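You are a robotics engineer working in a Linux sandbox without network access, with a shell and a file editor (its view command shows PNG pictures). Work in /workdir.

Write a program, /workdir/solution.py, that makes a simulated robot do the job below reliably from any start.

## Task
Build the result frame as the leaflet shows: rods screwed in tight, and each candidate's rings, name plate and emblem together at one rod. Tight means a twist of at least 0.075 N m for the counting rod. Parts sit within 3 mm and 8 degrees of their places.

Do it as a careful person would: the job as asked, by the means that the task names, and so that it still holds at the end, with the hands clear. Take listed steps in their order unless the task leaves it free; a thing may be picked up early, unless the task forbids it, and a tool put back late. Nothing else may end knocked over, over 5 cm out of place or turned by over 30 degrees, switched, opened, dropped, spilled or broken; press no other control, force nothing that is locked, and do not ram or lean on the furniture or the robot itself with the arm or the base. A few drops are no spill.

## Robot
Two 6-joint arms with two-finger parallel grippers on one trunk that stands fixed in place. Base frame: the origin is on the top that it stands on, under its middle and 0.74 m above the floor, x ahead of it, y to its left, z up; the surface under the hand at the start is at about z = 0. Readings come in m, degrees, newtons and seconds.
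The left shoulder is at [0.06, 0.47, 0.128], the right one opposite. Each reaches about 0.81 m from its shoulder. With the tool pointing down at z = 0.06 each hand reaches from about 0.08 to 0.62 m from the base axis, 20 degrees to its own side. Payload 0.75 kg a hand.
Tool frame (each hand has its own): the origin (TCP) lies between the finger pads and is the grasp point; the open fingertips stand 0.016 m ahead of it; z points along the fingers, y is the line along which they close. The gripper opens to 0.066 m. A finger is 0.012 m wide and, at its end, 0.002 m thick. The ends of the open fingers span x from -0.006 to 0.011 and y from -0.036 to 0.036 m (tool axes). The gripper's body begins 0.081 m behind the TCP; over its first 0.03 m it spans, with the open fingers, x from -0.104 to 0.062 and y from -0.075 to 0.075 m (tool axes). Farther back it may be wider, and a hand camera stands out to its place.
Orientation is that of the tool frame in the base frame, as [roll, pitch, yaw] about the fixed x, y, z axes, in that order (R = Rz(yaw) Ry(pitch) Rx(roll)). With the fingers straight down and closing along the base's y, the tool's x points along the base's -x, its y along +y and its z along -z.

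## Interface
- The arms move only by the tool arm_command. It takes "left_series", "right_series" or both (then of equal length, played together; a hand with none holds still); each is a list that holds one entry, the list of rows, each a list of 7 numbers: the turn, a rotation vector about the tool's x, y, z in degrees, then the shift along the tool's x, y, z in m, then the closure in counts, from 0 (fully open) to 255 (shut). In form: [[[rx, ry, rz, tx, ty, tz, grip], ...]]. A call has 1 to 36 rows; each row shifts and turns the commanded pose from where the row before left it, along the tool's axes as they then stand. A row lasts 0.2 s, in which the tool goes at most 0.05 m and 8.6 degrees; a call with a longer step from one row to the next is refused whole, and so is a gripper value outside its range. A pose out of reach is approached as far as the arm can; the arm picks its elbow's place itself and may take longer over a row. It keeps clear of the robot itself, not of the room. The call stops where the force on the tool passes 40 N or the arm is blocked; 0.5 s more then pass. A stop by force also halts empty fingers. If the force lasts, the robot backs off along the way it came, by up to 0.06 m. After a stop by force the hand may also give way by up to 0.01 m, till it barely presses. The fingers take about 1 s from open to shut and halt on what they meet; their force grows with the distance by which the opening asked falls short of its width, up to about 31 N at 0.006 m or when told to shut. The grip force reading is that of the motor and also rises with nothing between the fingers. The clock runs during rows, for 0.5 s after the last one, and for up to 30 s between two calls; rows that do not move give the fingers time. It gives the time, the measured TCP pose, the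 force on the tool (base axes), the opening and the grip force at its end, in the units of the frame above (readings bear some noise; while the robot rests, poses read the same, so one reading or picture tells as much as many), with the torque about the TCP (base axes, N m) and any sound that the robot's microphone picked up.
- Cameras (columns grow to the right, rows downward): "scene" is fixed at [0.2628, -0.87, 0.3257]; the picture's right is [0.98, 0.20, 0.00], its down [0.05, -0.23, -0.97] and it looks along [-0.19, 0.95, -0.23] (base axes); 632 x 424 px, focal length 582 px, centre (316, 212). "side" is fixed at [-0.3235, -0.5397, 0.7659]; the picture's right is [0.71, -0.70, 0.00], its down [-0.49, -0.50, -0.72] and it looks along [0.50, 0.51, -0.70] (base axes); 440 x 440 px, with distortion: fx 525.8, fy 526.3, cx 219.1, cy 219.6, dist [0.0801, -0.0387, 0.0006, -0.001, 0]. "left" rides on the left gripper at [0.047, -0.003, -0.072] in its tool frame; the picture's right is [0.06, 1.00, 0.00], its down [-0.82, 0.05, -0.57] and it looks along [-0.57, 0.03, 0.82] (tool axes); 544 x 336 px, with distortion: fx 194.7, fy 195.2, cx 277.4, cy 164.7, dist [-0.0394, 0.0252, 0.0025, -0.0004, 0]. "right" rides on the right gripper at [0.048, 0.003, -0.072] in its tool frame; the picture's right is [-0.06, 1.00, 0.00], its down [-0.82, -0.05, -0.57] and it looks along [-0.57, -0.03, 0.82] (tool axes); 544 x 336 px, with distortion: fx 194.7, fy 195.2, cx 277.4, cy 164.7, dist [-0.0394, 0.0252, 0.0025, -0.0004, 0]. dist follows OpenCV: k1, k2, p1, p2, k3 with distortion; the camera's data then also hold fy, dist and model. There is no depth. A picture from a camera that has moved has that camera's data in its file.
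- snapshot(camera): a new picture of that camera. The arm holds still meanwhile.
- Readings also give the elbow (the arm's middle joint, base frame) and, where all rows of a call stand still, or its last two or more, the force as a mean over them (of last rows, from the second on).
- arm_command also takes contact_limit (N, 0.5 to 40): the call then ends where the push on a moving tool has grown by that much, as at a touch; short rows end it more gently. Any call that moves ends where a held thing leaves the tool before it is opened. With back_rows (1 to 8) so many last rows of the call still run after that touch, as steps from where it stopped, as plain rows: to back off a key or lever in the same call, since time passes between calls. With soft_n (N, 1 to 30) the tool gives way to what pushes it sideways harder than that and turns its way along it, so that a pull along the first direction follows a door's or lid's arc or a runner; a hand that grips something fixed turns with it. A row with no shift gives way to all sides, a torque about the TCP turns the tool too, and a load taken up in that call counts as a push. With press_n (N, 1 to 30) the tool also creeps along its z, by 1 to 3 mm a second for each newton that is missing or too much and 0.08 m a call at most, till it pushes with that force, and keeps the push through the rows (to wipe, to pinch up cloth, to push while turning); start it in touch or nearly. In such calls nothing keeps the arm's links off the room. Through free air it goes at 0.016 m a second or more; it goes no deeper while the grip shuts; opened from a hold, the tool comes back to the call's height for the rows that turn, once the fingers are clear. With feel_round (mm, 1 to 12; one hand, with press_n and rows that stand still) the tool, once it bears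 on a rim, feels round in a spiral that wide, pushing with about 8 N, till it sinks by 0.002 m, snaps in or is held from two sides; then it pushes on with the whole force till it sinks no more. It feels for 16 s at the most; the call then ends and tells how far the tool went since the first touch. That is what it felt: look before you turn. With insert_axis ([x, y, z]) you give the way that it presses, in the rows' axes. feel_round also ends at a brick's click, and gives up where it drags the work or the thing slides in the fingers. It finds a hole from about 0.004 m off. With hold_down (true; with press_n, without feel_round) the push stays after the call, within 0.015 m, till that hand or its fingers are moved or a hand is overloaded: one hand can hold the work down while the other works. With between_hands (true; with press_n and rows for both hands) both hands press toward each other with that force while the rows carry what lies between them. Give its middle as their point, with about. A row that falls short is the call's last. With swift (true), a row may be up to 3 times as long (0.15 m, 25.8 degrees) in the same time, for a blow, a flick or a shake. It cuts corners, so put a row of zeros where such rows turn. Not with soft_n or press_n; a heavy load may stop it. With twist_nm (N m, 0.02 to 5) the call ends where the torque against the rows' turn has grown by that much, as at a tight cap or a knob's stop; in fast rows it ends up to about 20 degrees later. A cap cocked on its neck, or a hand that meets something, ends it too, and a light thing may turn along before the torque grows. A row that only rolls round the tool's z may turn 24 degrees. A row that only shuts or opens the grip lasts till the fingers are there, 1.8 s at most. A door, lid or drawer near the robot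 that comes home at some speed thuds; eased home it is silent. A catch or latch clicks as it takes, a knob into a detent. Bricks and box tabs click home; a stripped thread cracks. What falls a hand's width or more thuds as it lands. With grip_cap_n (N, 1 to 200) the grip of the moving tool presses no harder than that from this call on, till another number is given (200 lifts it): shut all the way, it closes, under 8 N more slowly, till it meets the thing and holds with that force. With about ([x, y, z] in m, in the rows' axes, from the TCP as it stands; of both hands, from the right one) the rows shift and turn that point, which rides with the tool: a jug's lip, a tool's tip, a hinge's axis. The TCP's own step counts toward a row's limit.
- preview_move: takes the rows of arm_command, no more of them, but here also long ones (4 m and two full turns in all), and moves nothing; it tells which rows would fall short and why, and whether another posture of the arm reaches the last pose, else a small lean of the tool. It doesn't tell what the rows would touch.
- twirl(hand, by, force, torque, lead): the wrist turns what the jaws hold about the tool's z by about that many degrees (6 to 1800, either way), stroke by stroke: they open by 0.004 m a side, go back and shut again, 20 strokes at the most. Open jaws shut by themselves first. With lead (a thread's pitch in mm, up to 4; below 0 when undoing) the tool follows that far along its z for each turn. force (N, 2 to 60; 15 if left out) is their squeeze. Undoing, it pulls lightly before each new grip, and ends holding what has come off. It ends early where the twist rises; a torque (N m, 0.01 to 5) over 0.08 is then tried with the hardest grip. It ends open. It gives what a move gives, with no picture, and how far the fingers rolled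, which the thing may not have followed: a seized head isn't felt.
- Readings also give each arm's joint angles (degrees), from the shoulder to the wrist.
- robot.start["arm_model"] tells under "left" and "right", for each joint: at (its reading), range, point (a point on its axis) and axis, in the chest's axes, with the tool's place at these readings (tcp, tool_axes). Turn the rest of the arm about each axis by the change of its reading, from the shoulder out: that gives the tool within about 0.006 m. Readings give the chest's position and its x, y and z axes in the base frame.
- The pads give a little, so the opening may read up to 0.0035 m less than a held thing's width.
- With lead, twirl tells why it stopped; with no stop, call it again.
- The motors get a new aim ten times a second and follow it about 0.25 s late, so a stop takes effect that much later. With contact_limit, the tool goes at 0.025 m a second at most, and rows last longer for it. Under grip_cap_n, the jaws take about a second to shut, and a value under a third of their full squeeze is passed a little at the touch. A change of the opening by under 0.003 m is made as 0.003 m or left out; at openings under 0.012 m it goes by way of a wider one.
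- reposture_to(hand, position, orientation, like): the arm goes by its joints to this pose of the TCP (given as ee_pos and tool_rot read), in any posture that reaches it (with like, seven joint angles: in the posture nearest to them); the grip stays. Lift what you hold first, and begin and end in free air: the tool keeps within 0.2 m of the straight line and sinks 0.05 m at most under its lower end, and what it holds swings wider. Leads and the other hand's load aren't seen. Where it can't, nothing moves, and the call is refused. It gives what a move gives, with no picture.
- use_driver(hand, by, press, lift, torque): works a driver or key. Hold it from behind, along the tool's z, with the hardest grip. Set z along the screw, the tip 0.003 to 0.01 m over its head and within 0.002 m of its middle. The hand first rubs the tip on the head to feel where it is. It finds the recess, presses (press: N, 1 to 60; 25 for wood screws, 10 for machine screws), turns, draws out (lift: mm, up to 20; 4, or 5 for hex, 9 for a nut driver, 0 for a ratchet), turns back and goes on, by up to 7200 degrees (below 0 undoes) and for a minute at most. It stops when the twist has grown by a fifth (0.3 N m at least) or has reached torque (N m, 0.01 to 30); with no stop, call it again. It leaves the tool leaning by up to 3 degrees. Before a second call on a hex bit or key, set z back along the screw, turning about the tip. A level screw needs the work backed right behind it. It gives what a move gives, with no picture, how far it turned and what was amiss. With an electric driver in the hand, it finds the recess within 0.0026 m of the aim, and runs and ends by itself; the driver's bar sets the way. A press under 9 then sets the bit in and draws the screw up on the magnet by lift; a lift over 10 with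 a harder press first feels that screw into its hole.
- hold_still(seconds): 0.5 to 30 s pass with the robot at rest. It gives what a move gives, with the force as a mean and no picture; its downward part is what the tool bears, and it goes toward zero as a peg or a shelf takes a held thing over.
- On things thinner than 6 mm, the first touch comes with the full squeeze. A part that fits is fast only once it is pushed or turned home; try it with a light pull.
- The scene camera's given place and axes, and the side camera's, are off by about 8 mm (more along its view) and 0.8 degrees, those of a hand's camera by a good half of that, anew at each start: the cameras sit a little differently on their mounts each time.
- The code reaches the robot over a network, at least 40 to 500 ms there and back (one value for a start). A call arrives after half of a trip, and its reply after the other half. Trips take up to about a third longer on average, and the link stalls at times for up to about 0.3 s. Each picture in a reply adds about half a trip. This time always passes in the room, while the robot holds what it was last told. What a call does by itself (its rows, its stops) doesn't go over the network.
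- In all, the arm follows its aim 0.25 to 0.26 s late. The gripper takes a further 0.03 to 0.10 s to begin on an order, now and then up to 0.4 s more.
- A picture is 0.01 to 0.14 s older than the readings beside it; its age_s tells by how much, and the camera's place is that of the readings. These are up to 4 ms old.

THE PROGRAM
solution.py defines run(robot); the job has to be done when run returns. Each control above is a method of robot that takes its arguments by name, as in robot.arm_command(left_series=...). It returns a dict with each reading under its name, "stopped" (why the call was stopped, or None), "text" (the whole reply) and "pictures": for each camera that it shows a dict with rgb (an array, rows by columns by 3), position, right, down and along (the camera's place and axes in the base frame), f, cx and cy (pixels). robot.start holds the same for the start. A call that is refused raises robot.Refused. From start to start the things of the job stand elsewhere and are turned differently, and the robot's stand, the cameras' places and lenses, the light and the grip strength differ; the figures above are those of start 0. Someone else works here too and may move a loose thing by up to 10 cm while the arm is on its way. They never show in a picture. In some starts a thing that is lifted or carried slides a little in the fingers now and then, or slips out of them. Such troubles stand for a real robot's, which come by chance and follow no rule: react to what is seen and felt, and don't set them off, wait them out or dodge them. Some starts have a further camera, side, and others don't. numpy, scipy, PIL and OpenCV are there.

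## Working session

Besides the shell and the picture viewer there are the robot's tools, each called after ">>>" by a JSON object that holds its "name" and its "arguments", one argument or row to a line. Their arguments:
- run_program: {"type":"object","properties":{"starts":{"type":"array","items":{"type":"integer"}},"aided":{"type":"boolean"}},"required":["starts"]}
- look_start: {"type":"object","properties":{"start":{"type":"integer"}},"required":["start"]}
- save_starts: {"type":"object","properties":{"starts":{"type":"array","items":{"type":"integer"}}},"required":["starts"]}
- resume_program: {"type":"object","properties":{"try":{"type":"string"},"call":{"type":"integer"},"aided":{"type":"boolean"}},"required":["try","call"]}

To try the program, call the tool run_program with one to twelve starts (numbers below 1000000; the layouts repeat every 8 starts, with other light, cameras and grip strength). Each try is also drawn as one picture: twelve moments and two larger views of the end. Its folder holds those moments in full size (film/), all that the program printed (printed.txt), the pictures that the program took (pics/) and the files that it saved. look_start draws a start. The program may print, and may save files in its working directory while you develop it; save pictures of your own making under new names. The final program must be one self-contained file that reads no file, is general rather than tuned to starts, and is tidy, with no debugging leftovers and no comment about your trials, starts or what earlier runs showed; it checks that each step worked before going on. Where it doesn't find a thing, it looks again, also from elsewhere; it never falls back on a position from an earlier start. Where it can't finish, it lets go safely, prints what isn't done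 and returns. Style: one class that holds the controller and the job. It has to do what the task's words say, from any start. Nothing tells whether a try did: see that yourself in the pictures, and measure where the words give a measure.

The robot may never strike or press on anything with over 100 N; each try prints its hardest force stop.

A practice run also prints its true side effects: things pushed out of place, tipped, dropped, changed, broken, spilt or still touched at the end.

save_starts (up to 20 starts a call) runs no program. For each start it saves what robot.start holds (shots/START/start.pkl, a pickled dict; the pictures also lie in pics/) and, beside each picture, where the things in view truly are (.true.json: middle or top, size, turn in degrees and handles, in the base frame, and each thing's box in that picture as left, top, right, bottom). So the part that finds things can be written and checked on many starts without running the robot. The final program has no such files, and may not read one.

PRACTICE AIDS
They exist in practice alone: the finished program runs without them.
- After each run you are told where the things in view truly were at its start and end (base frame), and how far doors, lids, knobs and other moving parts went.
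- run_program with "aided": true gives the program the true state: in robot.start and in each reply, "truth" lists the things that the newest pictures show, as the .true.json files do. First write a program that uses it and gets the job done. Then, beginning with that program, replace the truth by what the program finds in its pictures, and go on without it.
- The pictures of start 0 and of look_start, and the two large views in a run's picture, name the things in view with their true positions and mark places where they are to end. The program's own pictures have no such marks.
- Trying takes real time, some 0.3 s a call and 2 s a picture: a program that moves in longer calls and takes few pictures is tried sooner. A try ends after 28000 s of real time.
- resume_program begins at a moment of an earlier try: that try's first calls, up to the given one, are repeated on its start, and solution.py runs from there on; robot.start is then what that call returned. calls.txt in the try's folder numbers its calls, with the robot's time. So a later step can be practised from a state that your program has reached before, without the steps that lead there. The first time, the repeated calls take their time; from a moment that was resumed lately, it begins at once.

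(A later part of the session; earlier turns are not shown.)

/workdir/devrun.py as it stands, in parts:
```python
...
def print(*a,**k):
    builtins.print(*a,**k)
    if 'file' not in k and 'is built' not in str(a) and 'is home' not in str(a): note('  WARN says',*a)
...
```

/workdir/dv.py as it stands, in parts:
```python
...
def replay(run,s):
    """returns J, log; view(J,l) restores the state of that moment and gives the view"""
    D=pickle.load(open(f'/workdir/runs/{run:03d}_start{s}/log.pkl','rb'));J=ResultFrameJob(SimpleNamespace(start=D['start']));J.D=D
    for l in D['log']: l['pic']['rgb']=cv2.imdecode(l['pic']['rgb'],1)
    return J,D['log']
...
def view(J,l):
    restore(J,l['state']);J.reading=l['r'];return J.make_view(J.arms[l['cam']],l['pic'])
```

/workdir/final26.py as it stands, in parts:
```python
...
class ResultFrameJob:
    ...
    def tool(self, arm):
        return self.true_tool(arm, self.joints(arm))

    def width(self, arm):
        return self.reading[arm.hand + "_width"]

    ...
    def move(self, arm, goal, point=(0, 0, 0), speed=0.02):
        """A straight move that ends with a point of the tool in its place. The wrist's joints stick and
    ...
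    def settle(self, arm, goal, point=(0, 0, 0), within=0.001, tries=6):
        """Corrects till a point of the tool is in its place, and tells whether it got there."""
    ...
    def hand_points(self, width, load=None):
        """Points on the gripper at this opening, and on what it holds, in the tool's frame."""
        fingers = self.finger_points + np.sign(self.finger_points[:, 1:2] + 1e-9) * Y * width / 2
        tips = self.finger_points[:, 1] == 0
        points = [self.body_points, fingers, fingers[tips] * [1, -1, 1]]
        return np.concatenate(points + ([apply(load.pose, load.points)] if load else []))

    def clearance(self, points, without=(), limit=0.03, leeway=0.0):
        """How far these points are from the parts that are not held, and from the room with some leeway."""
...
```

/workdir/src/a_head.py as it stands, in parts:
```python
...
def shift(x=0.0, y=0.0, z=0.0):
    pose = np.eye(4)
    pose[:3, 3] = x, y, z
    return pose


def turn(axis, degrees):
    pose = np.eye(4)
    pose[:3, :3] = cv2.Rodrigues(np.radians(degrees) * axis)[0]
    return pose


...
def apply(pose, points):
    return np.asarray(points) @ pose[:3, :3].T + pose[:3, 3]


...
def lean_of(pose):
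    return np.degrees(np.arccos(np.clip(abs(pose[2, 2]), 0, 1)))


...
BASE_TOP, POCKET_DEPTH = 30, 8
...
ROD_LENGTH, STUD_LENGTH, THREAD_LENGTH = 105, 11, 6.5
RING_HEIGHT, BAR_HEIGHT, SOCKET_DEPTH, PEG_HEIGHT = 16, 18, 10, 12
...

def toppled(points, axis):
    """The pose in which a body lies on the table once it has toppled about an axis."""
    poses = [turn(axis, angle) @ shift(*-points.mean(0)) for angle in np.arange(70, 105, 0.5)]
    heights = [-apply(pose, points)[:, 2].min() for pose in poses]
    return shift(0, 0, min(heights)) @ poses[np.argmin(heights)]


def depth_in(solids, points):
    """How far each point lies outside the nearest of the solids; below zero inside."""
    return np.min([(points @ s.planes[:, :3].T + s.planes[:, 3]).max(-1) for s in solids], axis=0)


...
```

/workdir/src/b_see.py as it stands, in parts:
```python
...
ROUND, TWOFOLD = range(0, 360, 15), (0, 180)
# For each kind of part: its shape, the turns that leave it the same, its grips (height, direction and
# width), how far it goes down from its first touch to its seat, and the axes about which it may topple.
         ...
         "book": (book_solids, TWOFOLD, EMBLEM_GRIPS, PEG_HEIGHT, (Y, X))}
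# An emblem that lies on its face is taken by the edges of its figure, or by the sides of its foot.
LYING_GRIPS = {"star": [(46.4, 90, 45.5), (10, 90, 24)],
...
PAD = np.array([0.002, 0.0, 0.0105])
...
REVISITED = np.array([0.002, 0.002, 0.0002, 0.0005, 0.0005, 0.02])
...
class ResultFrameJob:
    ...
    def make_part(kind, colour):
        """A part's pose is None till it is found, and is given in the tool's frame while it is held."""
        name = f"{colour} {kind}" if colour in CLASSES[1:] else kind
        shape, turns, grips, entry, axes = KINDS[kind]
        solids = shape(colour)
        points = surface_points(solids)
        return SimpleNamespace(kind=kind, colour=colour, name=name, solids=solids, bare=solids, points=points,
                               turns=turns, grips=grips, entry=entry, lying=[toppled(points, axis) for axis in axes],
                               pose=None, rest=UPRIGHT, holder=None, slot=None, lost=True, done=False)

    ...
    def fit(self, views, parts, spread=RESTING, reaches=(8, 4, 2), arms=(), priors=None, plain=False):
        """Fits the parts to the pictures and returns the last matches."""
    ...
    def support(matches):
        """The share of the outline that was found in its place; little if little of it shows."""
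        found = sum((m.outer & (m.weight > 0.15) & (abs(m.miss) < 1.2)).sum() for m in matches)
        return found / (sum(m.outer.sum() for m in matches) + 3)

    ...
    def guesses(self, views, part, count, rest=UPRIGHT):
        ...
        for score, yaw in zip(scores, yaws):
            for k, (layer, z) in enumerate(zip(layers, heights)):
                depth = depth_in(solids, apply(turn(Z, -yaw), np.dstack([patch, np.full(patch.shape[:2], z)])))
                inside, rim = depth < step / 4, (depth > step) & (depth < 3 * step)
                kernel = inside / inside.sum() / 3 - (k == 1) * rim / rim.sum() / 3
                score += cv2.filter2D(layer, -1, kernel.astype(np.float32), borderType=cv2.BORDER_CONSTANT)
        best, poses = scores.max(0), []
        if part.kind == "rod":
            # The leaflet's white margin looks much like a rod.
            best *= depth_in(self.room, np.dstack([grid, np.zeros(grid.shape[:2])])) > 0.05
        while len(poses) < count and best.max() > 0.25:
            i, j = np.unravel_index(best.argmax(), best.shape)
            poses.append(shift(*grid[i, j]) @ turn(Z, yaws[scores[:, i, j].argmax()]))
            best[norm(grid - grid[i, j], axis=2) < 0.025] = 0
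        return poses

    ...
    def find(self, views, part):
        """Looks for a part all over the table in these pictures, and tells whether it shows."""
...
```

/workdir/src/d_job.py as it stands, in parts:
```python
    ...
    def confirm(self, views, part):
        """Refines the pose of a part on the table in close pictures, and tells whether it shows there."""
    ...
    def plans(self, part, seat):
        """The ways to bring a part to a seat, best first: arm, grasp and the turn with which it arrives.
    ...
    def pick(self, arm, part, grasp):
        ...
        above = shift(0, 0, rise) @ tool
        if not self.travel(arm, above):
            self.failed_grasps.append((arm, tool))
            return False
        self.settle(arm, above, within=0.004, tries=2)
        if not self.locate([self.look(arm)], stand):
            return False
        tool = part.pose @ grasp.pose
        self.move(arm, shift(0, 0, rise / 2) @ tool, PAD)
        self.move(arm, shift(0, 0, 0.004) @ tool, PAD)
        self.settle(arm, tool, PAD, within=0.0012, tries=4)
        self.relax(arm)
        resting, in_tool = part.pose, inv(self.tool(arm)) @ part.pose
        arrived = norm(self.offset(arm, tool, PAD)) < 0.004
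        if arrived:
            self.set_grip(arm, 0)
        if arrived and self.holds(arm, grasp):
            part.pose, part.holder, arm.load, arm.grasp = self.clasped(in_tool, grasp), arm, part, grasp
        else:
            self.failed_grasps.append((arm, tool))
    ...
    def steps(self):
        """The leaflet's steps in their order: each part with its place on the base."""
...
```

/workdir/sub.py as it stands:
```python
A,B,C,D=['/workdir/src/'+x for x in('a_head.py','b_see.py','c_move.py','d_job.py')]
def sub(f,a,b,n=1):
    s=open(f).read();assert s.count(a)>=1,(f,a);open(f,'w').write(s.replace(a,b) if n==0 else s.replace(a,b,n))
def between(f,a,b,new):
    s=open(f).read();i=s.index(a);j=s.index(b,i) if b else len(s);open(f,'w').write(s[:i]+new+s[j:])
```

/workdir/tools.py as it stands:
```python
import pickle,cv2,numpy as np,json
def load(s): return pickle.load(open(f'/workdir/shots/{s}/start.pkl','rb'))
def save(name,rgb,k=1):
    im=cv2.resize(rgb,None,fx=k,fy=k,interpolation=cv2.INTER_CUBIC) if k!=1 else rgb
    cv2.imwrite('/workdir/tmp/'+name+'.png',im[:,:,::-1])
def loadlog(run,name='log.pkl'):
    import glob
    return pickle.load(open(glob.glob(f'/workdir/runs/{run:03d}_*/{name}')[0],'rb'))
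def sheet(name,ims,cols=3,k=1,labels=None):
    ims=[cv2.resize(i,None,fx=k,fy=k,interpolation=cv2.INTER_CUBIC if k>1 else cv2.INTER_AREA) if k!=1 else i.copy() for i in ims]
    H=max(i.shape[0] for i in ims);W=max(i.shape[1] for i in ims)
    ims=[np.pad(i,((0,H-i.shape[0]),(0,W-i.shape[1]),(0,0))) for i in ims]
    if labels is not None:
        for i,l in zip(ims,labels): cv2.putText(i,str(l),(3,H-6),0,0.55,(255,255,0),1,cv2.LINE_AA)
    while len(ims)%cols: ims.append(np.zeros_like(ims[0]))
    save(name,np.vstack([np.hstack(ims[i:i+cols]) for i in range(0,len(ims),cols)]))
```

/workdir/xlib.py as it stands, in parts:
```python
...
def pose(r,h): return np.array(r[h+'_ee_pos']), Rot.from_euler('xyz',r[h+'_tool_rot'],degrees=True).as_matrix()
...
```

>>> {"name": "run_program", "arguments": {
  "starts": [30,31,32,33],
  "aided": true
}}

```text
start 30: the program crashed; ended at 981 s after 476 calls; force stops 0; side effects: none; picture: runs/031_start30/film.png
truly, at the start (base frame, m): frame base middle [0.149, 0.046, 0.019], turned -90.0 degrees; vote ring middle [0.267, 0.205, 0.008], turned -91.0 degrees; vote ring middle [0.27, 0.277, 0.008], turned -64.0 degrees; vote ring middle [0.348, 0.369, 0.008], turned -122.0 degrees; vote ring middle [0.251, 0.48, 0.008], turned -118.0 degrees; vote ring middle [0.185, 0.226, 0.008], turned -91.0 degrees; name plate middle [0.01, -0.095, 0.015], turned -94.0 degrees; star emblem middle [0.187, -0.183, 0.032], turned -99.0 degrees; vote ring middle [0.176, 0.305, 0.008], turned -99.0 degrees; vote ring middle [0.226, 0.396, 0.008], turned -82.0 degrees; vote ring middle [0.037, 0.172, 0.008], turned -79.0 degrees; name plate middle [0.079, -0.153, 0.015], turned -127.0 degrees; tree emblem middle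 [0.035, -0.256, 0.031], turned -97.0 degrees; vote ring middle [-0.001, 0.289, 0.008], turned -76.0 degrees; vote ring middle [0.078, 0.24, 0.008], turned -112.0 degrees; name plate middle [0.195, -0.412, 0.015], turned -93.0 degrees
truly, at the end (base frame, m): 
The rod has slipped out of the fingers.
The rod has slipped out of the fingers.
The rod has slipped out of the fingers.
The yellow ring has slipped out of the fingers.
The yellow ring does not show where it was.
The yellow ring does not show where it was.
The yellow ring does not show where it was.
The yellow ring does not show where it was.
The yellow ring does not show where it was.
The yellow ring does not show where it was.
The yellow ring does not show where it was.
the yellow ring does not go in
The yellow ring has slipped out of the fingers.
Traceback (most recent call last):
  File "solution.py", line 1658, in run
    devwrap(robot,each);raise KeyError('dev')
                        ^^^^^^^^^^^^^^^^^^^^^
KeyError: 'dev'

start 31: the program crashed; ended at 543 s after 298 calls; force stops 0; side effects: none; picture: runs/031_start31/film.png
truly, at the start (base frame, m): frame base middle [0.135, -0.01, 0.019], turned -82.0 degrees; vote ring middle [0.338, 0.166, 0.008], turned -96.0 degrees; vote ring middle [0.33, 0.26, 0.008], turned -102.0 degrees; vote ring middle [0.274, 0.33, 0.008], turned -75.0 degrees; vote ring middle [0.21, 0.423, 0.008], turned -130.0 degrees; vote ring middle [0.264, 0.188, 0.008], turned -76.0 degrees; name plate middle [0.002, -0.134, 0.015], turned -101.0 degrees; star emblem middle [0.159, -0.232, 0.032], turned -66.0 degrees; vote ring middle [0.241, 0.257, 0.008], turned -100.0 degrees; vote ring middle [0.206, 0.339, 0.008], turned -100.0 degrees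; vote ring middle [-0.013, 0.113, 0.008], turned -111.0 degrees; name plate middle [0.096, -0.271, 0.015], turned -123.0 degrees; tree emblem middle [0.182, -0.357, 0.031], turned -129.0 degrees; vote ring middle [0.177, 0.215, 0.008], turned -96.0 degrees; vote ring middle [0.088, 0.2, 0.008], turned -76.0 degrees; name plate middle [-0.005, -0.278, 0.015], turned -128.0 degrees
truly, at the end (base frame, m): frame base middle [0.135, -0.01, 0.019], turned -82.0 degrees; vote ring middle [0.338, 0.166, 0.008], turned -96.0 degrees; vote ring middle [0.144, 0.076, 0.054], turned -170.0 degrees; vote ring middle [0.274, 0.33, 0.008], turned -75.0 degrees; vote ring middle [0.21, 0.423, 0.008], turned -130.0 degrees; vote ring middle [0.145, 0.076, 0.038], turned 112.0 degrees; name plate middle [0.002, -0.134, 0.015], turned -101.0 degrees; star emblem middle [0.159, -0.232, 0.032], turned -66.0 degrees; vote ring middle [0.241, 0.257, 0.008], turned -100.0 degrees; vote ring middle [0.206, 0.339, 0.008], turned -100.0 degrees; vote ring middle [-0.013, 0.113, 0.008], turned -111.0 degrees; name plate middle [0.096, -0.271, 0.015], turned -123.0 degrees; tree emblem middle [0.182, -0.357, 0.031], turned -129.0 degrees; vote ring middle [0.177, 0.215, 0.008], turned -96.0 degrees; vote ring middle [0.088, 0.2, 0.008], turned -76.0 degrees; name plate middle [-0.005, -0.278, 0.015], turned -128.0 degrees
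The rod has slipped out of the fingers.
The rod does not show where it was.
The rod does not show where it was.
no hand can take the rod
The rod has slipped out of the fingers.
The rod has slipped out of the fingers.
The yellow ring has slipped out of the fingers.
The yellow ring has slipped out of the fingers.
Traceback (most recent call last):
  File "solution.py", line 1658, in run
    devwrap(robot,each);raise KeyError('dev')
                        ^^^^^^^^^^^^^^^^^^^^^
KeyError: 'dev'

start 32: the program crashed; ended at 1081 s after 463 calls; force stops 0; side effects: none; picture: runs/031_start32/film.png
truly, at the start (base frame, m): frame base middle [0.18, 0.013, 0.019], turned -89.0 degrees; vote ring middle [0.306, 0.227, 0.008], turned -76.0 degrees; vote ring middle [0.306, 0.299, 0.008], turned -100.0 degrees; vote ring middle [0.26, 0.369, 0.008], turned -105.0 degrees; vote ring middle [0.313, 0.455, 0.008], turned -73.0 degrees; vote ring middle [0.061, 0.147, 0.008], turned -91.0 degrees; name plate middle [-0.007, -0.097, 0.015], turned -74.0 degrees; star emblem middle [0.154, -0.224, 0.032], turned -78.0 degrees; vote ring middle [0.187, 0.228, 0.008], turned -57.0 degrees; vote ring middle [0.173, 0.385, 0.008], turned -88.0 degrees; vote ring middle [0.019, 0.228, 0.008], turned -87.0 degrees; name plate middle [0.025, -0.231, 0.015], turned -56.0 degrees; tree emblem middle [0.087, -0.261, 0.031], turned -91.0 degrees; vote ring middle [0.026, 0.294, 0.008], turned -114.0 degrees; vote ring middle [0.108, 0.31, 0.008], turned -80.0 degrees; name plate middle [0.094, -0.331, 0.015], turned -73.0 degrees
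truly, at the end (base frame, m): frame base middle [0.18, 0.013, 0.019], turned -89.0 degrees; vote ring middle [0.179, 0.26, 0.017], turned -130.0 degrees; vote ring middle [0.306, 0.3, 0.008], turned -99.0 degrees; vote ring middle [0.26, 0.369, 0.008], turned -105.0 degrees; vote ring middle [0.313, 0.455, 0.008], turned -73.0 degrees; vote ring middle [0.316, 0.274, 0.02], turned 42.0 degrees; name plate middle [-0.01, -0.092, 0.015], turned -78.0 degrees; star emblem middle [0.154, -0.224, 0.032], turned -78.0 degrees; vote ring middle [0.187, 0.225, 0.008], turned -56.0 degrees; vote ring middle [0.173, 0.385, 0.008], turned -88.0 degrees; vote ring middle [0.019, 0.228, 0.008], turned -87.0 degrees; name plate middle [0.025, -0.231, 0.015], turned -56.0 degrees; tree emblem middle [0.087, -0.261, 0.031], turned -91.0 degrees; vote ring middle [0.026, 0.294, 0.008], turned -114.0 degrees; vote ring middle [0.108, 0.31, 0.008], turned -80.0 degrees; name plate middle [0.094, -0.331, 0.015], turned -73.0 degrees
The rod has slipped out of the fingers.
no hand can take the rod
The rod has slipped out of the fingers.
The rod has slipped out of the fingers.
The yellow ring has slipped out of the fingers.
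The yellow ring does not show where it was.
The yellow ring does not show where it was.
The yellow ring does not show where it was.
The yellow ring does not show where it was.
The yellow ring does not show where it was.
The yellow ring does not show where it was.
The yellow ring does not show where it was.
the yellow ring does not go in
The yellow ring has slipped out of the fingers.
The yellow ring does not show where it was.
The yellow ring does not show where it was.
The yellow ring does not show where it was.
The yellow ring does not show where it was.
The yellow ring does not show where it was.
The yellow ring does not show where it was.
The yellow ring does not show where it was.
the yellow ring does not go in
Traceback (most recent call last):
  File "solution.py", line 1658, in run
    devwrap(robot,each);raise KeyError('dev')
                        ^^^^^^^^^^^^^^^^^^^^^
KeyError: 'dev'

start 33: the program crashed; ended at 830 s after 420 calls; force stops 4, the hardest at 49 N; side effects: none; picture: runs/031_start33/film.png
truly, at the start (base frame, m): frame base middle [0.188, 0.006, 0.019], turned -92.0 degrees; vote ring middle [0.296, 0.204, 0.008], turned -92.0 degrees; vote ring middle [0.284, 0.27, 0.008], turned -74.0 degrees; vote ring middle [0.284, 0.378, 0.008], turned -72.0 degrees; vote ring middle [0.361, 0.425, 0.008], turned -123.0 degrees; vote ring middle [0.213, 0.198, 0.008], turned -102.0 degrees; name plate middle [0.086, -0.166, 0.015], turned -86.0 degrees; star emblem middle [0.182, -0.208, 0.032], turned -78.0 degrees; vote ring middle [0.173, 0.293, 0.008], turned -83.0 degrees; vote ring middle [0.211, 0.386, 0.008], turned -104.0 degrees; vote ring middle [0.077, 0.155, 0.008], turned -89.0 degrees; name plate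 middle [-0.018, -0.236, 0.015], turned -66.0 degrees; tree emblem middle [0.059, -0.264, 0.031], turned -77.0 degrees; vote ring middle [0.097, 0.231, 0.008], turned -71.0 degrees; vote ring middle [0.01, 0.3, 0.008], turned -123.0 degrees; name plate middle [-0.035, -0.312, 0.015], turned -89.0 degrees
truly, at the end (base frame, m): frame base middle [0.188, 0.006, 0.019], turned -92.0 degrees; vote ring middle [0.211, 0.089, 0.054], turned 129.0 degrees; vote ring middle [0.284, 0.27, 0.008], turned -74.0 degrees; vote ring middle [0.284, 0.378, 0.008], turned -72.0 degrees; vote ring middle [0.361, 0.425, 0.008], turned -123.0 degrees; vote ring middle [0.212, 0.09, 0.038], turned -118.0 degrees; name plate middle [0.086, -0.166, 0.015], turned -86.0 degrees; star emblem middle [0.182, -0.208, 0.032], turned -78.0 degrees; vote ring middle [0.173, 0.293, 0.008], turned -83.0 degrees; vote ring middle [0.211, 0.386, 0.008], turned -104.0 degrees; vote ring middle [0.077, 0.155, 0.008], turned -89.0 degrees; name plate middle [-0.018, -0.236, 0.015], turned -66.0 degrees; tree emblem middle [0.059, -0.264, 0.031], turned -77.0 degrees; vote ring middle [0.097, 0.231, 0.008], turned -71.0 degrees; vote ring middle [0.01, 0.3, 0.008], turned -123.0 degrees; name plate middle [-0.035, -0.312, 0.015], turned -89.0 degrees
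The rod has slipped out of the fingers.
The rod has slipped out of the fingers.
The rod does not show where it was.
The rod does not show where it was.
The rod does not show where it was.
The rod does not show where it was.
The rod does not show where it was.
The rod does not show where it was.
the rod does not go in
The rod has slipped out of the fingers.
no hand can take the rod
The yellow ring has slipped out of the fingers.
The yellow ring has slipped out of the fingers.
Traceback (most recent call last):
  File "solution.py", line 1658, in run
    devwrap(robot,each);raise KeyError('dev')
                        ^^^^^^^^^^^^^^^^^^^^^
KeyError: 'dev'
```

```bash
cd /workdir; cp final26.py solution.py; for s in 33 31; do echo == $s; grep -v -E "^    w |entered|base  0" runs/031_start$s/notes.txt | cut -c1-150 | head -75; done
```

```text
== 33
calibrate  18 0.81
[0] rod call 38 t 68
  plan right  tilt 20 w 12 az 35 72 score 18.2 at [ 262.5 -195.4   17. ] call 40
    #18 rack  0.93 [ 0.4 -0.8  0.   0.  -0.  -0. ]
    WARN inject topple 0.03
  WARN says The rod has slipped out of the fingers.
    WARN put away None call 57
    SEARCH rod True 2 pics (array([ 182.4, -305.2,    6.1]), 90)
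    refused
    refused
    refused
  plan right RELAY tilt 20 w 12 az -70 False score -196.3 at [ 182.4 -305.2    6.1] call 65
    #21 rod  0.80 [ 0.7  1.4 -0.  -0.  -0.   0. ]
    #22 held 0.71 [0.2 0.3 1.  0.1 0.  0. ]  
    lowered  [0.5 0.9 0. ] 10.5
    WARN put away None call 90
  plan right  tilt 40 w 12 az -45 -33 score 12.7 at [ 191.7 -302.1    6.1] call 92
    #23 rod  0.88 [ 0.2  3.6 -0.1 -0.   0.  -0. ]
    #25 held 0.84 [-0.6  0.3  0.  -0.  -0.  -0. ]  
    press  n 12 end [-0.1 -0.1 -5.1]
    lowered  [-0.1 -0.1 -0.6] 10.2
    #26 held 0.80 [-0.  -0.   0.   0.1  0.   0. ]  
    no path
[1] rod call 126 t 225
  plan right  tilt 10 w 12 az -175 -137 score 18.4 at [ 267.8 -256.    17. ] call 128
    #27 rack  0.96 [-0.5 -0.6  0.1  0.  -0.   0.4]
    WARN inject topple 0.029
  WARN says The rod has slipped out of the fingers.
    WARN put away None call 144
    SEARCH rod True 2 pics (array([ 183.4, -291.7,    6.1]), 90)
  plan right RELAY tilt 0 w 12 az 73 False score -192.3 at [ 183.4 -291.7    6.1] call 149
    #30 rod  0.56 [-1.5 -3.2 -0.   0.  -0.   0.4]
    #31 held 0.87 [-0.2  0.4 -0.1 -0.1 -0.  -0. ]  
    lowered  [ 0.6  0.1 -0.8] 10.5
    WARN put away None call 172
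  plan right  tilt 40 w 12 az -45 -17 score 12.7 at [ 191.7 -302.1    6.1] call 174
    #32 rod FAIL 0.16 [0. 0. 0. 0. 0. 0.]
  WARN says The rod does not show where it was.
    SEARCH rod True 3 pics (array([ -45.9, -286.1,    6.1]), 90)
    pick FAILED 0.027
  plan right RELAY tilt 40 w 12 az 90 False score -205.6 at [ -45.9 -286.1    6.1] call 184
    #36 rod FAIL 0.21 [ 0.  0.  0. -0.  0. -0.]
  WARN says The rod does not show where it was.
    SEARCH rod True 1 pics (array([-54.5,  65.3,   6.1]), 90)
    pick FAILED 0.027
  plan left  tilt 40 w 12 az -92 13 score 15.7 at [-54.5  65.3   6.1] call 194
    #38 rod FAIL 0.41 [ 0.  0.  0.  0. -0.  0.]
  WARN says The rod does not show where it was.
    no path
    no path
    no path
    SEARCH rod True 1 pics (array([ -53.2, -106.7,    6.1]), 90)
    pick FAILED 0.027
  plan right  tilt 40 w 12 az 89 -17 score 14.2 at [ -53.2 -106.7    6.1] call 203
    #40 rod FAIL 0.47 [ 0.  0.  0. -0. -0.  0.]
  WARN says The rod does not show where it was.
    no path
    no path
    SEARCH rod True 1 pics (array([-50.5, 140.5,   6.1]), 90)
    pick FAILED 0.027
  plan left RELAY tilt -20 w 12 az 88 False score -193.3 at [-50.5 140.5   6.1] call 213
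    #42 rod FAIL 0.47 [ 0.  0.  0. -0. -0.  0.]
  WARN says The rod does not show where it was.
    no path
    SEARCH rod True 20 pics (array([ -47.9, -211.6,    6.1]), 90)
    pick FAILED 0.027
  plan right  tilt 40 w 12 az 90 -17 score 3.2 at [ -47.9 -211.6    6.1] call 267
    #63 rod FAIL 0.28 [ 0.  0.  0. -0. -0.  0.]
  WARN says The rod does not show where it was.
    SEARCH rod True 1 pics (array([-52.6, 103.2,   6.1]), 90)
    pick FAILED 0.027
  WARN says the rod does not go in
[2] rod call 274 t 614
  plan right  tilt 10 w 12 az 50 88 score 18.4 at [ 272.6 -316.4   17.1] call 276
    #65 rack  0.93 [-1.9 -1.4 -0.1  0.   0.   0.6]
== 31
calibrate  18 0.77
[0] rod call 38 t 72
  plan right  tilt 10 w 12 az 17 67 score 18.3 at [ 286.4 -290.4   17. ] call 40
    #18 rack  0.93 [ 0.1  0.2 -0.  -0.  -0.   0. ]
    WARN inject topple 0.027
  WARN says The rod has slipped out of the fingers.
    WARN put away None call 56
    SEARCH rod True 2 pics (array([ 273.1, -152.4,    6.1]), 90)
  plan right RELAY tilt 20 w 12 az 105 False score -190.6 at [ 273.1 -152.4    6.1] call 61
    #21 rod FAIL 0.36 [ 0.  0.  0. -0. -0.  0.]
  WARN says The rod does not show where it was.
    SEARCH rod True 1 pics (array([241.3, 170.3,   6.1]), 90)
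    pick FAILED 0.027
  plan left  tilt 40 w 12 az -67 -8 score 6.3 at [241.3 170.3   6.1] call 70
    #23 rod FAIL 0.05 [ 0.  0.  0.  0.  0. -0.]
  WARN says The rod does not show where it was.
    SEARCH rod True 2 pics (array([359.1,  99.7,   6.1]), 90)
    pick FAILED 0.027
  no plan
  WARN says no hand can take the rod
[1] rod call 79 t 186
  plan right  tilt 10 w 12 az 17 67 score 18.4 at [ 273.  -348.6   17. ] call 81
    #26 rack  0.92 [-0.2 -0.5  0.1  0.  -0.   0.1]
    WARN inject topple 0.038
  WARN says The rod has slipped out of the fingers.
    WARN put away None call 96
    SEARCH rod True 2 pics (array([ 321.7, -111.1,    6.1]), 90)
  plan left  tilt 40 w 12 az -96 7 score 16.5 at [ 321.7 -111.1    6.1] call 103
    #29 rod  0.92 [-0.2  0.1 -0.  -0.   0.   1.8]
    #31 held 0.80 [ 0.1  0.1  0.9  0.1 -0.2  0. ]  
    press  n 7 end [ 0.9 -0.3 -3.8]
    lowered  [ 0.4  0.1 -0.4] 10.6
    #32 held 0.80 [-0.1  0.   0.2 -0.  -0.  -0. ]  
[2] rod call 131 t 275
  plan right  tilt 0 w 12 az 107 157 score 18.3 at [ 259.3 -407.6   17. ] call 134
    #33 rack  0.88 [-0.9 -0.2 -0.   0.   0.  -0.1]
    WARN inject topple 0.03
  WARN says The rod has slipped out of the fingers.
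    WARN put away None call 149
    SEARCH rod True 2 pics (array([ 321.8, -257.7,    6.1]), 90)
  plan right  tilt 40 w 12 az -76 7 score 17.0 at [ 321.8 -257.7    6.1] call 155
    #36 rod  0.75 [-0.   1.  -0.   0.   0.   0.2]
    #38 held 0.92 [ 0.1  0.   0.4 -0.1 -0.1 -0. ]  
    press  n 7 end [-0.5 -0.9 -4.5]
    lowered  [-0.3 -0.3 -0.4] 10.6
    #39 held 0.75 [ 0.  -0.   0.1 -0.  -0.   0. ]  
[3] yellow ring call 182 t 367
  plan left  tilt -30 w 42 az -49 7 score 12.8 at [262.8 186.9   0. ] call 185
    #40 ring  0.82 [-0.6  0.6  0.   0.   0.  -0. ]
    WARN inject topple 0.052
  WARN says The yellow ring has slipped out of the fingers.
    WARN put away None call 204
    SEARCH yellow ring True 2 pics (array([252.8, 184.3,  -0. ]), 0)
  plan left  tilt 0 w 42 az 4 -23 score 15.3 at [252.8 184.3  -0. ] call 210
    #43 ring  0.89 [-0.4  0.1  0.1  0.  -0.  -0. ]
    #45 held 0.93 [-0.4  0.1  0.5  0.  -0.1 -0. ]  
    press  n 9 end [-0.5 -0.1 -6.5]
    lowered  [ 1.2  0.5 -0. ] 39.6
    #46 held 0.89 [-0.1 -0.   0.  -0.  -0.   0. ]  
    #47 seated   1 0.86 [ 0.6  0.6  0.1 -0.   0.  -0. ]
[4] yellow ring call 243 t 462
  plan left  tilt -30 w 42 az -89 -8 score 14.0 at [329.6 259.    0. ] call 245
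    #48 ring  0.90 [-0.8  0.5  0.   0.  -0.  -0.1]
    WARN inject topple 0.054
  WARN says The yellow ring has slipped out of the fingers.
    WARN put away None call 261
    SEARCH yellow ring True 2 pics (array([200.4, 129.9,  -0. ]), 0)
  plan left  tilt 0 w 42 az -154 -158 score 17.1 at [200.4 129.9  -0. ] call 267
    #51 ring  0.91 [-0.5  0.1  0.  -0.   0.   0. ]
    #53 held 0.89 [ 0.3  0.1  1.  -0.  -0.1  0. ]  
    press  n 8 end [ 0.7 -0.4 -7.3]
    lowered  [-0.  -0.5  0.2] 39.8
    #54 held 0.84 [-0.4 -0.1  0.4 -0.  -0.8  0. ]  
    #55 seated   1 0.73 [ 0.1 -0.7  0.1  0.   0.   0. ]
END done 4 cpu 97.0 sim 542.9 pics 56
```

```bash
cd /workdir && grep -v -E "^    w |entered|base  0" runs/031_start33/notes.txt | cut -c1-190 | tail -n +76; for s in 30 32; do echo == $s; grep -E "^\[|SEARCH|plan|!!|says [^T]|seated|FAIL" runs/031_start$s/notes.txt | grep -v "pick FAILED" | cut -c1-110 | head -50; done
```

```text
    WARN inject topple 0.037
  WARN says The rod has slipped out of the fingers.
    WARN put away None call 291
    SEARCH rod True 2 pics (array([ 235.8, -395.2,    6.1]), 90)
  plan right RELAY tilt 20 w 12 az 91 False score -201.8 at [ 235.8 -395.2    6.1] call 296
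  !! 300 stopped in row 1 (right hand): the force on the tool passed its limit at 44 N (the readings are from after the stop); the commanded pose is now the measured one 
    #68 rod  0.74 [0.4 2.9 0.  0.  0.  1. ]
  !! 302 stopped in row 2 (right hand): the force on the tool passed its limit at 48 N (the readings are from after the stop); the commanded pose is now the measured one 
  !! 303 stopped in row 3 (right hand): the force on the tool passed its limit at 48 N (the readings are from after the stop); the commanded pose is now the measured one 
  !! 304 stopped in row 3 (right hand): the force on the tool passed its limit at 49 N (the readings are from after the stop); the commanded pose is now the measured one 
    pick FAILED 0.027
  no plan
  WARN says no hand can take the rod
[3] yellow ring call 308 t 670
  plan left RELAY tilt -30 w 42 az 11 False score -92.3 at [214.6 197.5  -0. ] call 309
    #69 ring  0.78 [ 0.8 -0.7  0.   0.   0.  -0.1]
    WARN inject topple 0.039
  WARN says The yellow ring has slipped out of the fingers.
    WARN put away None call 325
    SEARCH yellow ring True 2 pics (array([149.2, 242.3,  -0. ]), 0)
  plan left  tilt 20 w 42 az 35 73 score 13.4 at [149.2 242.3  -0. ] call 331
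    #72 ring  0.95 [-0.1 -1.9  0.1  0.  -0.  -0.1]
    #74 held 0.89 [-0.3  0.1 -0.   0.  -0.2 -0. ]  
    press  n 8 end [ 0.6 -0.3 -7. ]
    lowered  [ 1.  -0.9  0.7] 40.1
    #75 held 0.85 [ 0.  -0.  -0.1  0.  -0.1 -0. ]  
    #76 seated   1 0.72 [ 0.1 -0.2 -0.   0.  -0.   0. ]
[4] yellow ring call 365 t 751
  plan left  tilt -30 w 42 az -65 -3 score 14.3 at [297.5 203.4  -0. ] call 367
    #77 ring  0.73 [ 0.2 -0.5 -0.   0.   0.  -0. ]
    WARN inject topple 0.043
  WARN says The yellow ring has slipped out of the fingers.
    WARN put away None call 382
    SEARCH yellow ring True 2 pics (array([146.1, 198.8,  -0. ]), 0)
  plan left  tilt 10 w 42 az -70 -78 score 15.8 at [146.1 198.8  -0. ] call 388
    #80 ring  0.93 [ 0.6 -1.   0.  -0.  -0.   0. ]
    #82 held 0.92 [-0.1  0.1  0.2  0.  -0.2 -0. ]  
    press  n 9 end [ 0.9  0.  -6.8]
    lowered  [-0.1 -0.8  1. ] 40.8
    #83 held 0.82 [-0.1 -0.   0.   0.  -0.   0. ]  
    #84 seated   1 0.67 [-0.4  0.1 -0.  -0.  -0.  -0. ]
END done 3 cpu 163.1 sim 829.8 pics 85
== 30
[0] rod call 38 t 67
  plan right  tilt 20 w 12 az 8 75 score 18.0 at [ 314.2 -148.    17. ] call 40
    SEARCH rod True 3 pics (array([ 237.6, -354.9,    6.1]), 90)
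  plan right  tilt 40 w 12 az 123 -120 score 16.6 at [ 237.6 -354.9    6.1] call 63
[1] rod call 92 t 191
  plan right  tilt 0 w 12 az 143 164 score 18.3 at [ 291.6 -203.3   17. ] call 94
    SEARCH rod True 2 pics (array([ 315.3, -371.5,    6.1]), 90)
  plan right  tilt 40 w 12 az 73 -16 score 15.3 at [ 315.3 -371.5    6.1] call 117
[2] rod call 145 t 280
  plan right  tilt 20 w 12 az 38 75 score 18.6 at [ 269.4 -259.2   17. ] call 147
    SEARCH rod True 3 pics (array([ 159.3, -265.5,    6.1]), 90)
  plan right  tilt 40 w 12 az 128 0 score 15.8 at [ 159.3 -265.5    6.1] call 173
[3] yellow ring call 202 t 374
  plan left RELAY tilt -30 w 42 az -53 False score -91.8 at [271.2 207.2   0. ] call 204
    SEARCH yellow ring True 7 pics (array([307.7, 271.6,   0. ]), 0)
  plan left  tilt 20 w 42 az -15 -75 score 13.5 at [307.7 271.6   0. ] call 236
    #49 ring FAIL 0.32 [ 0.  0.  0. -0. -0. -0.]
    SEARCH yellow ring True 8 pics (array([307.8, 273.2,  -0. ]), 0)
  plan left  tilt 20 w 42 az -4 -75 score 13.3 at [307.8 273.2  -0. ] call 257
    #58 ring FAIL 0.24 [ 0.  0.  0.  0.  0. -0.]
    SEARCH yellow ring True 6 pics (array([307.3, 271.6,   0. ]), 0)
  plan left  tilt 20 w 42 az -9 -75 score 13.4 at [307.3 271.6   0. ] call 274
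    #65 ring FAIL 0.24 [ 0.  0.  0.  0. -0.  0.]
    SEARCH yellow ring True 2 pics (array([306.2, 270.2,   0. ]), 0)
  plan left  tilt 20 w 42 az -20 -75 score 13.6 at [306.2 270.2   0. ] call 283
    #68 ring FAIL 0.36 [ 0.  0.  0.  0. -0.  0.]
    SEARCH yellow ring True 6 pics (array([307.3, 271.4,   0. ]), 0)
  plan left  tilt 20 w 42 az -19 -75 score 13.6 at [307.3 271.4   0. ] call 300
    #75 ring FAIL 0.29 [0. 0. 0. 0. 0. 0.]
    SEARCH yellow ring True 6 pics (array([307.3, 271.6,   0. ]), 0)
  plan left  tilt 20 w 42 az -12 -75 score 13.4 at [307.3 271.6   0. ] call 317
    #82 ring FAIL 0.30 [ 0.  0.  0.  0.  0. -0.]
    SEARCH yellow ring True 6 pics (array([307. , 271.4,   0. ]), 0)
  plan left  tilt 20 w 42 az -22 -75 score 13.4 at [307.  271.4   0. ] call 335
    #89 ring FAIL 0.37 [ 0.  0.  0.  0. -0. -0.]
    SEARCH yellow ring True 6 pics (array([307.1, 271.4,   0. ]), 0)
  WARN says the yellow ring does not go in
[4] yellow ring call 352 t 696
  plan left  tilt -30 w 42 az 173 -165 score 14.2 at [273.7 279.1  -0. ] call 354
    SEARCH yellow ring True 2 pics (array([275.9, 138.5,  -0. ]), 0)
  plan left  tilt 20 w 42 az 169 -180 score 18.1 at [275.9 138.5  -0. ] call 377
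    #103 seated FAIL WARN looks 4 0.22 [ 0.1 -0.1 -0.   0.   0.  -0. ]
    SEARCH yellow ring False 27 pics (array([174.3, 131.5,  46. ]), 0)
== 32
[0] rod call 38 t 78
  plan right  tilt 20 w 12 az 41 76 score 18.3 at [ 306.7 -148.3   17. ] call 40
    SEARCH rod True 2 pics (array([ 246. , -224.4,    6.1]), 90)
  no plan
  WARN says no hand can take the rod
[1] rod call 61 t 153
  plan right  tilt 20 w 12 az 41 76 score 18.4 at [ 317.9 -207.3   17. ] call 63
    SEARCH rod True 2 pics (array([  91. , -172.3,    6.1]), 90)
  plan right  tilt 40 w 12 az -11 -14 score 12.9 at [  91.  -172.3    6.1] call 84
[2] rod call 111 t 236
  plan right  tilt 20 w 12 az 42 76 score 18.7 at [ 329.4 -266.4   17. ] call 113
    SEARCH rod True 2 pics (array([ 169.7, -164.3,    6.1]), 90)
  plan right RELAY tilt 20 w 12 az 172 False score -190.3 at [ 169.7 -164.3    6.1] call 133
  plan right  tilt 40 w 12 az 0 -14 score 16.0 at [ 145.1 -180.3    6.1] call 160
[3] yellow ring call 185 t 367
  plan left  tilt -30 w 42 az -99 1 score 12.4 at [310.7 228.9   0. ] call 188
    SEARCH yellow ring True 2 pics (array([182.6, 261.6,   0. ]), 0)
  plan left  tilt 0 w 42 az -90 -119 score 15.3 at [182.6 261.6   0. ] call 210
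    #40 ring FAIL 0.18 [ 0.  0.  0.  0.  0. -0.]
    SEARCH yellow ring True 6 pics (array([182.7, 262.3,   0. ]), 0)
  plan left  tilt 0 w 42 az -90 -119 score 15.3 at [182.7 262.3   0. ] call 227
    #47 ring FAIL 0.29 [ 0.  0.  0.  0. -0.  0.]
    SEARCH yellow ring True 6 pics (array([182.9, 262.2,   0. ]), 0)
  plan left  tilt 0 w 42 az -89 -119 score 15.3 at [182.9 262.2   0. ] call 244
    #54 ring FAIL 0.27 [ 0.  0.  0.  0.  0. -0.]
    SEARCH yellow ring True 6 pics (array([182.6, 262.4,   0. ]), 0)
  plan left  tilt 0 w 42 az -68 -59 score 15.3 at [182.6 262.4   0. ] call 261
    #61 ring FAIL 0.40 [ 0.  0.  0.  0.  0. -0.]
    SEARCH yellow ring True 6 pics (array([182.5, 262.6,   0. ]), 0)
  plan left  tilt 0 w 42 az -66 -59 score 15.3 at [182.5 262.6   0. ] call 278
    #68 ring FAIL 0.29 [ 0.  0.  0.  0.  0. -0.]
    SEARCH yellow ring True 3 pics (array([183.3, 260.7,   0. ]), 0)
  plan left  tilt 0 w 42 az -68 -59 score 15.3 at [183.3 260.7   0. ] call 289
    #72 ring FAIL 0.29 [0. 0. 0. 0. 0. 0.]
    SEARCH yellow ring True 6 pics (array([182.5, 262.1,   0. ]), 0)
  plan left  tilt 0 w 42 az -88 -119 score 15.3 at [182.5 262.1   0. ] call 307
    #79 ring FAIL 0.25 [0. 0. 0. 0. 0. 0.]
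    SEARCH yellow ring True 6 pics (array([182.5, 262.2,   0. ]), 0)
  WARN says the yellow ring does not go in
[4] yellow ring call 323 t 729
  plan left  tilt -30 w 42 az -169 1 score 16.7 at [ 65.5 147.6   0. ] call 325
    SEARCH yellow ring True 2 pics (array([321.2, 276.5,   0. ]), 0)
  plan left  tilt 0 w 42 az -62 -89 score 19.9 at [321.2 276.5   0. ] call 350
    #89 ring FAIL 0.13 [0. 0. 0. 0. 0. 0.]
    SEARCH yellow ring True 6 pics (array([321. , 276.5,   0. ]), 0)
  plan left  tilt 0 w 42 az -65 -104 score 19.9 at [321.  276.5   0. ] call 368
    #96 ring FAIL 0.07 [ 0.  0.  0.  0. -0.  0.]
    SEARCH yellow ring True 3 pics (array([320.9, 276.3,   0. ]), 0)
  plan left  tilt 0 w 42 az 107 76 score 19.9 at [320.9 276.3   0. ] call 380
    #100 ring FAIL 0.28 [ 0.  0.  0. -0.  0.  0.]
```

```bash
cd /workdir && cat v1.py; python v1.py 31 33 2 0 68 32 2>&1 | tail -3; ls -t tmp | head -3
```

```text
from dv import *
# usage: v1.py run start k crop idx...
run,s,k=int(sys.argv[1]),int(sys.argv[2]),float(sys.argv[3]);crop=eval(sys.argv[4]);idx=[int(i) for i in sys.argv[5:]]
J,L=replay(run,s);ims=[]
for i in idx:
    v=view(J,L[i]);
    if i+1<len(L):
        st=L[i+1]['state']
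        if L[i+1]['tag']==L[i]['tag'] and all((a[1]==b[1]) for a,b in zip(st['parts'],L[i]['state']['parts'])) and os.environ.get('NEXT'): restore(J,st)
    im=overlay(J,v,k) if not os.environ.get('RAW') else cv2.resize(v.rgb,None,fx=k,fy=k,interpolation=cv2.INTER_CUBIC)
    if crop: x0,y0,x1,y1=crop;im=im[int(y0*k):int(y1*k),int(x0*k):int(x1*k)]
    ims.append(im)
sheet('a',ims,int(os.environ.get('COLS',3)),1,idx)
a.png
lying.pkl
b.png
```

View /workdir/tmp/a.png

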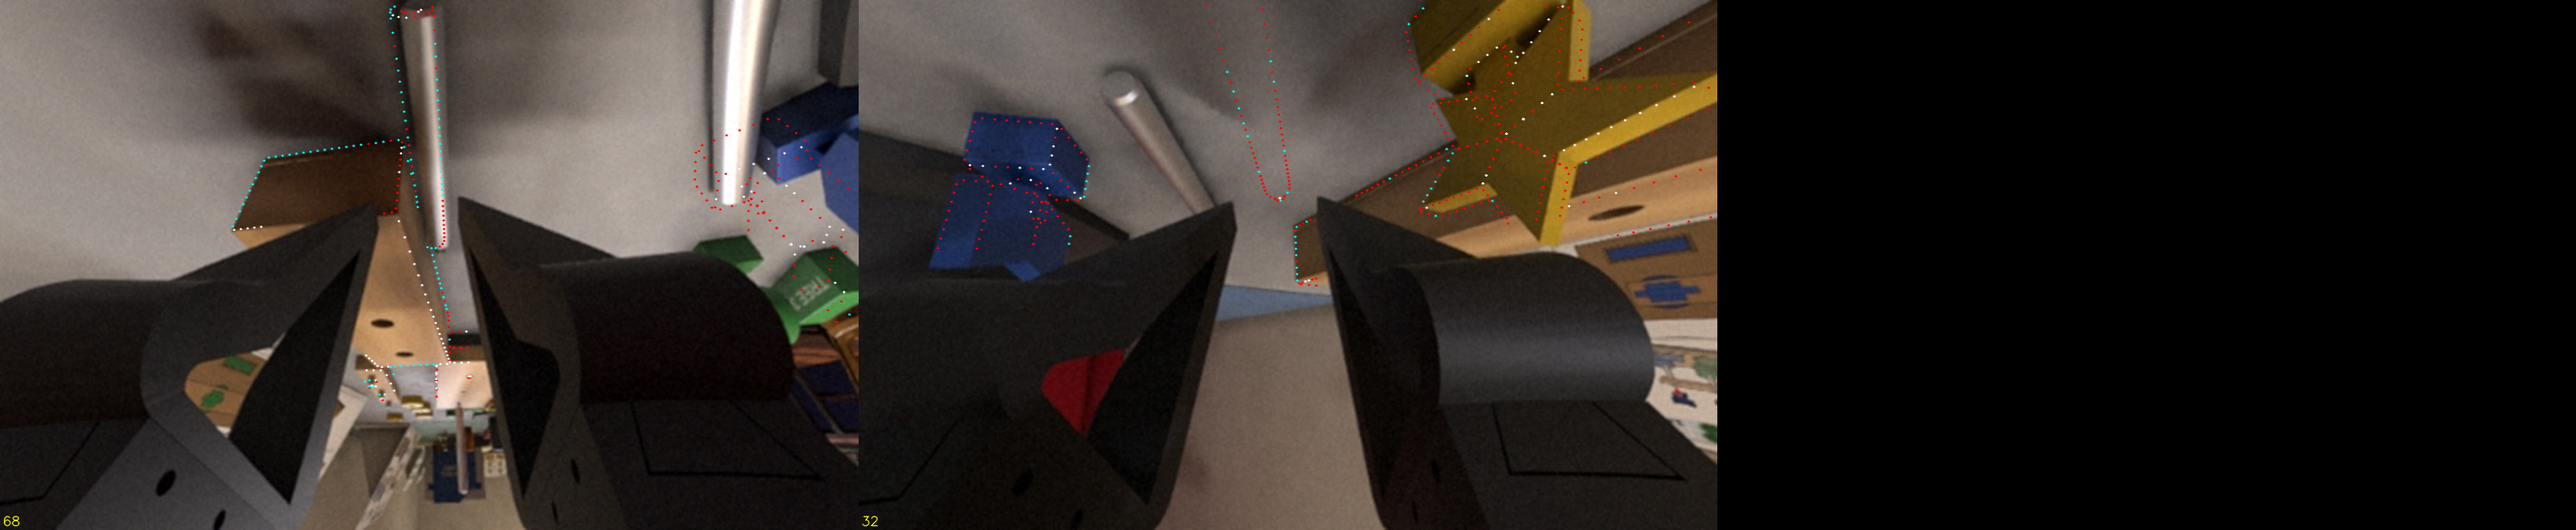

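```bash
cd /workdir && cat > q1.py <<'EOF'
from dv import *
J,L=replay(31,33)
for w in J.D['wid']:
    if 296<=w[0]<=308: print(w[0],w[1],w[3],np.array(w[5]))
l=L[68];print({k:v for k,v in l['r'].items() if k.startswith('right')})
view(J,l);a=J.arms['right'];pts=apply(J.tool(a),J.hand_points(J.width(a)));print(J.clearance(pts),depth_in(J.room,pts).min())
print(apply(J.tool(a),[0,0,-.2]))
EOF
python q1.py
```

```text
297 653.9 0.0269 [ 0.145 -0.26   0.242]
298 656.7 0.0258 [ 0.236 -0.352  0.053]
299 657.5 0.0258 [ 0.236 -0.352  0.053]
300 658.5 0.0265 [ 0.236 -0.352  0.053]
302 660.1 0.0269 [ 0.242 -0.349  0.053]
303 661.4 0.0269 [ 0.246 -0.347  0.052]
304 662.6 0.0269 [ 0.248 -0.346  0.052]
305 663.6 0.0269 [ 0.248 -0.346  0.052]
306 664.5 0.0269 [ 0.248 -0.346  0.052]
307 665.7 0.0269 [ 0.248 -0.349  0.079]
308 670.5 0.0269 [ 0.288 -0.427  0.256]
{'right_ee_pos': [0.2364, -0.3524, 0.0534], 'right_tool_rot': [-179.5, 19.1, -89.3], 'right_wrist_force': [-0.4, -1.5, 2.5], 'right_moment': [0.05, 0.03, 0.01], 'right_width': 0.0265, 'right_grasp_force': 0.1, 'right_joint angles': [16.5, -20.8, 0.0, 149.5, 24.8, 48.2, -90.3], 'right_elbow': [0.0113, -0.4849, 0.4301], "right joints allow a turn about the tool's z of": [260.0, -80.0]}
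0.0006927866396847018 0.03047203558753176
[ 0.237 -0.424  0.243]
```

```bash
cd /workdir && cat > ed8.py <<'EOF'
from sub import *
between(A,'def toppled(','def depth_in(','''def toppled(points, axis, angles):
    """A body's pose on the table once it has tipped about an axis, by the angle that brings it lowest."""
    poses = [turn(axis, angle) @ shift(*-points.mean(0)) for angle in angles]
    heights = [-apply(pose, points)[:, 2].min() for pose in poses]
    return shift(0, 0, min(heights)) @ poses[np.argmin(heights)]


''')
between(B,'# For each kind of part: its shape','# An emblem that lies on its face','''# How a dropped part may come to rest: the axis about which it tips, and by how much.
ON_FACE, ON_SIDE = (Y, np.arange(70, 105, 0.5)), (X, np.arange(70, 105, 0.5))
ON_ANOTHER = [(Y, [angle]) for angle in (24, 30, 36, 42)]
# For each kind of part: its shape, the turns that leave it the same, its grips (height, direction and
# width), how far it goes down from its first touch to its seat, and how it may rest if it is dropped.
EMBLEM_GRIPS = [(10, 0, 24), (38, 0, 9)]
KINDS = {"base": (base_solids, (0,), [], 0, []),
         "rack": (rack_solids, TWOFOLD, [], 0, []),
         "rod": (rod_solids, ROUND, [(40, 0, 12)], STUD_LENGTH - THREAD_LENGTH, [ON_FACE]),
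         "ring": (ring_solids, ROUND, [(9.5, 0, 42)], None, [ON_FACE] + ON_ANOTHER),
         "plate": (plate_solids, TWOFOLD, [(22, 0, 14), (22, 90, 56)], POCKET_DEPTH, [ON_FACE]),
         "bar": (bar_solids, TWOFOLD, [(10, 0, 32)], SOCKET_DEPTH, []),
         "star": (star_solids, TWOFOLD, EMBLEM_GRIPS, PEG_HEIGHT, [ON_FACE, ON_SIDE]),
         "tree": (tree_solids, TWOFOLD, EMBLEM_GRIPS, PEG_HEIGHT, [ON_FACE, ON_SIDE]),
         "book": (book_solids, TWOFOLD, EMBLEM_GRIPS, PEG_HEIGHT, [ON_FACE, ON_SIDE])}
''')
sub(B,'shape, turns, grips, entry, axes = KINDS[kind]','shape, turns, grips, entry, falls = KINDS[kind]')
sub(B,'lying=[toppled(points, axis) for axis in axes],','lying=[toppled(points, *fall) for fall in falls],')
sub(B,'''            # The leaflet's white margin looks much like a rod.
            best *= depth_in(self.room, np.dstack([grid, np.zeros(grid.shape[:2])])) > 0.05
''','''            # The leaflet's white margin and the table's near edge look much like a rod.
            best *= (depth_in(self.room, np.dstack([grid, np.zeros(grid.shape[:2])])) > 0.05) & (grid[..., 0] > -0.03)
''')
sub(D,'''        self.move(arm, shift(0, 0, rise / 2) @ tool, PAD)
        self.move(arm, shift(0, 0, 0.004) @ tool, PAD)
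        self.settle(arm, tool, PAD, within=0.0012, tries=4)
''','''        if all(self.move(arm, shift(0, 0, height) @ tool, PAD) for height in (rise / 2, 0.004)):
            self.settle(arm, tool, PAD, within=0.0012, tries=4)
''')
EOF
python ed8.py; cat > ly3.py <<'EOF'
from dv import *
for s,close,ring in ((30,49,0),(32,40,0),(32,89,1)):
    J,L=replay(31,s)
    for idx in ([close-2,close-1],[close,close+1],[close,close+1,close+2,close+3]):
        V=[view(J,L[i]) for i in idx];view(J,L[close]);p=J.rings[0][ring]
        t=time.process_time();r=J.find(V,p);t=time.process_time()-t
        sp=J.support(J.fit(V,[p]));pose,rest=p.pose,p.rest
        v=view(J,L[close]);p.pose,p.rest=pose,rest;c=J.confirm([v],p)
        place=[pl for q,pl in J.steps() if q is p][0];P=J.plans(p,J.base.pose@place)
        print(s,idx,r,'%.2f'%sp,'t %.1f'%t,apply(p.pose,[0,0,.008])*1e3,round(lean_of(p.pose)),'confirm',c,'%.2f'%J.support(J.fit([v],[p],REVISITED,(2,))),len(P),P and (P[0].grasp.tilt,round(P[0].score,1)))
EOF
python ly3.py
```

```text
30 [47, 48] True 0.93 t 3.3 [305.937 271.861  15.315] 24 confirm False 0.67 39 (0, np.float64(13.2))
30 [49, 50] True 0.78 t 3.3 [307.044 270.481  16.844] 30 confirm True 0.87 39 (0, np.float64(12.7))
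30 [49, 50, 51, 52] True 0.83 t 4.4 [306.979 270.492  16.853] 30 confirm True 0.85 39 (0, np.float64(12.7))
32 [38, 39] True 0.81 t 3.0 [182.029 260.526  15.419] 24 confirm True 0.62 0 []
32 [40, 41] True 0.95 t 3.0 [182.506 260.679  18.201] 36 confirm True 0.94 72 (0, np.float64(13.5))
32 [40, 41, 42, 43] True 0.95 t 5.1 [182.582 260.49   16.959] 30 confirm True 0.94 75 (0, np.float64(13.6))
32 [87, 88] True 0.86 t 3.1 [320.784 276.115  16.816] 30 confirm True 0.61 151 (0, np.float64(19.7))
32 [89, 90] True 0.94 t 3.1 [320.894 275.798  18.178] 36 confirm True 0.93 130 (0, np.float64(19.6))
32 [89, 90, 91, 92] True 0.94 t 4.1 [320.881 275.794  18.171] 36 confirm True 0.93 130 (0, np.float64(19.6))
```

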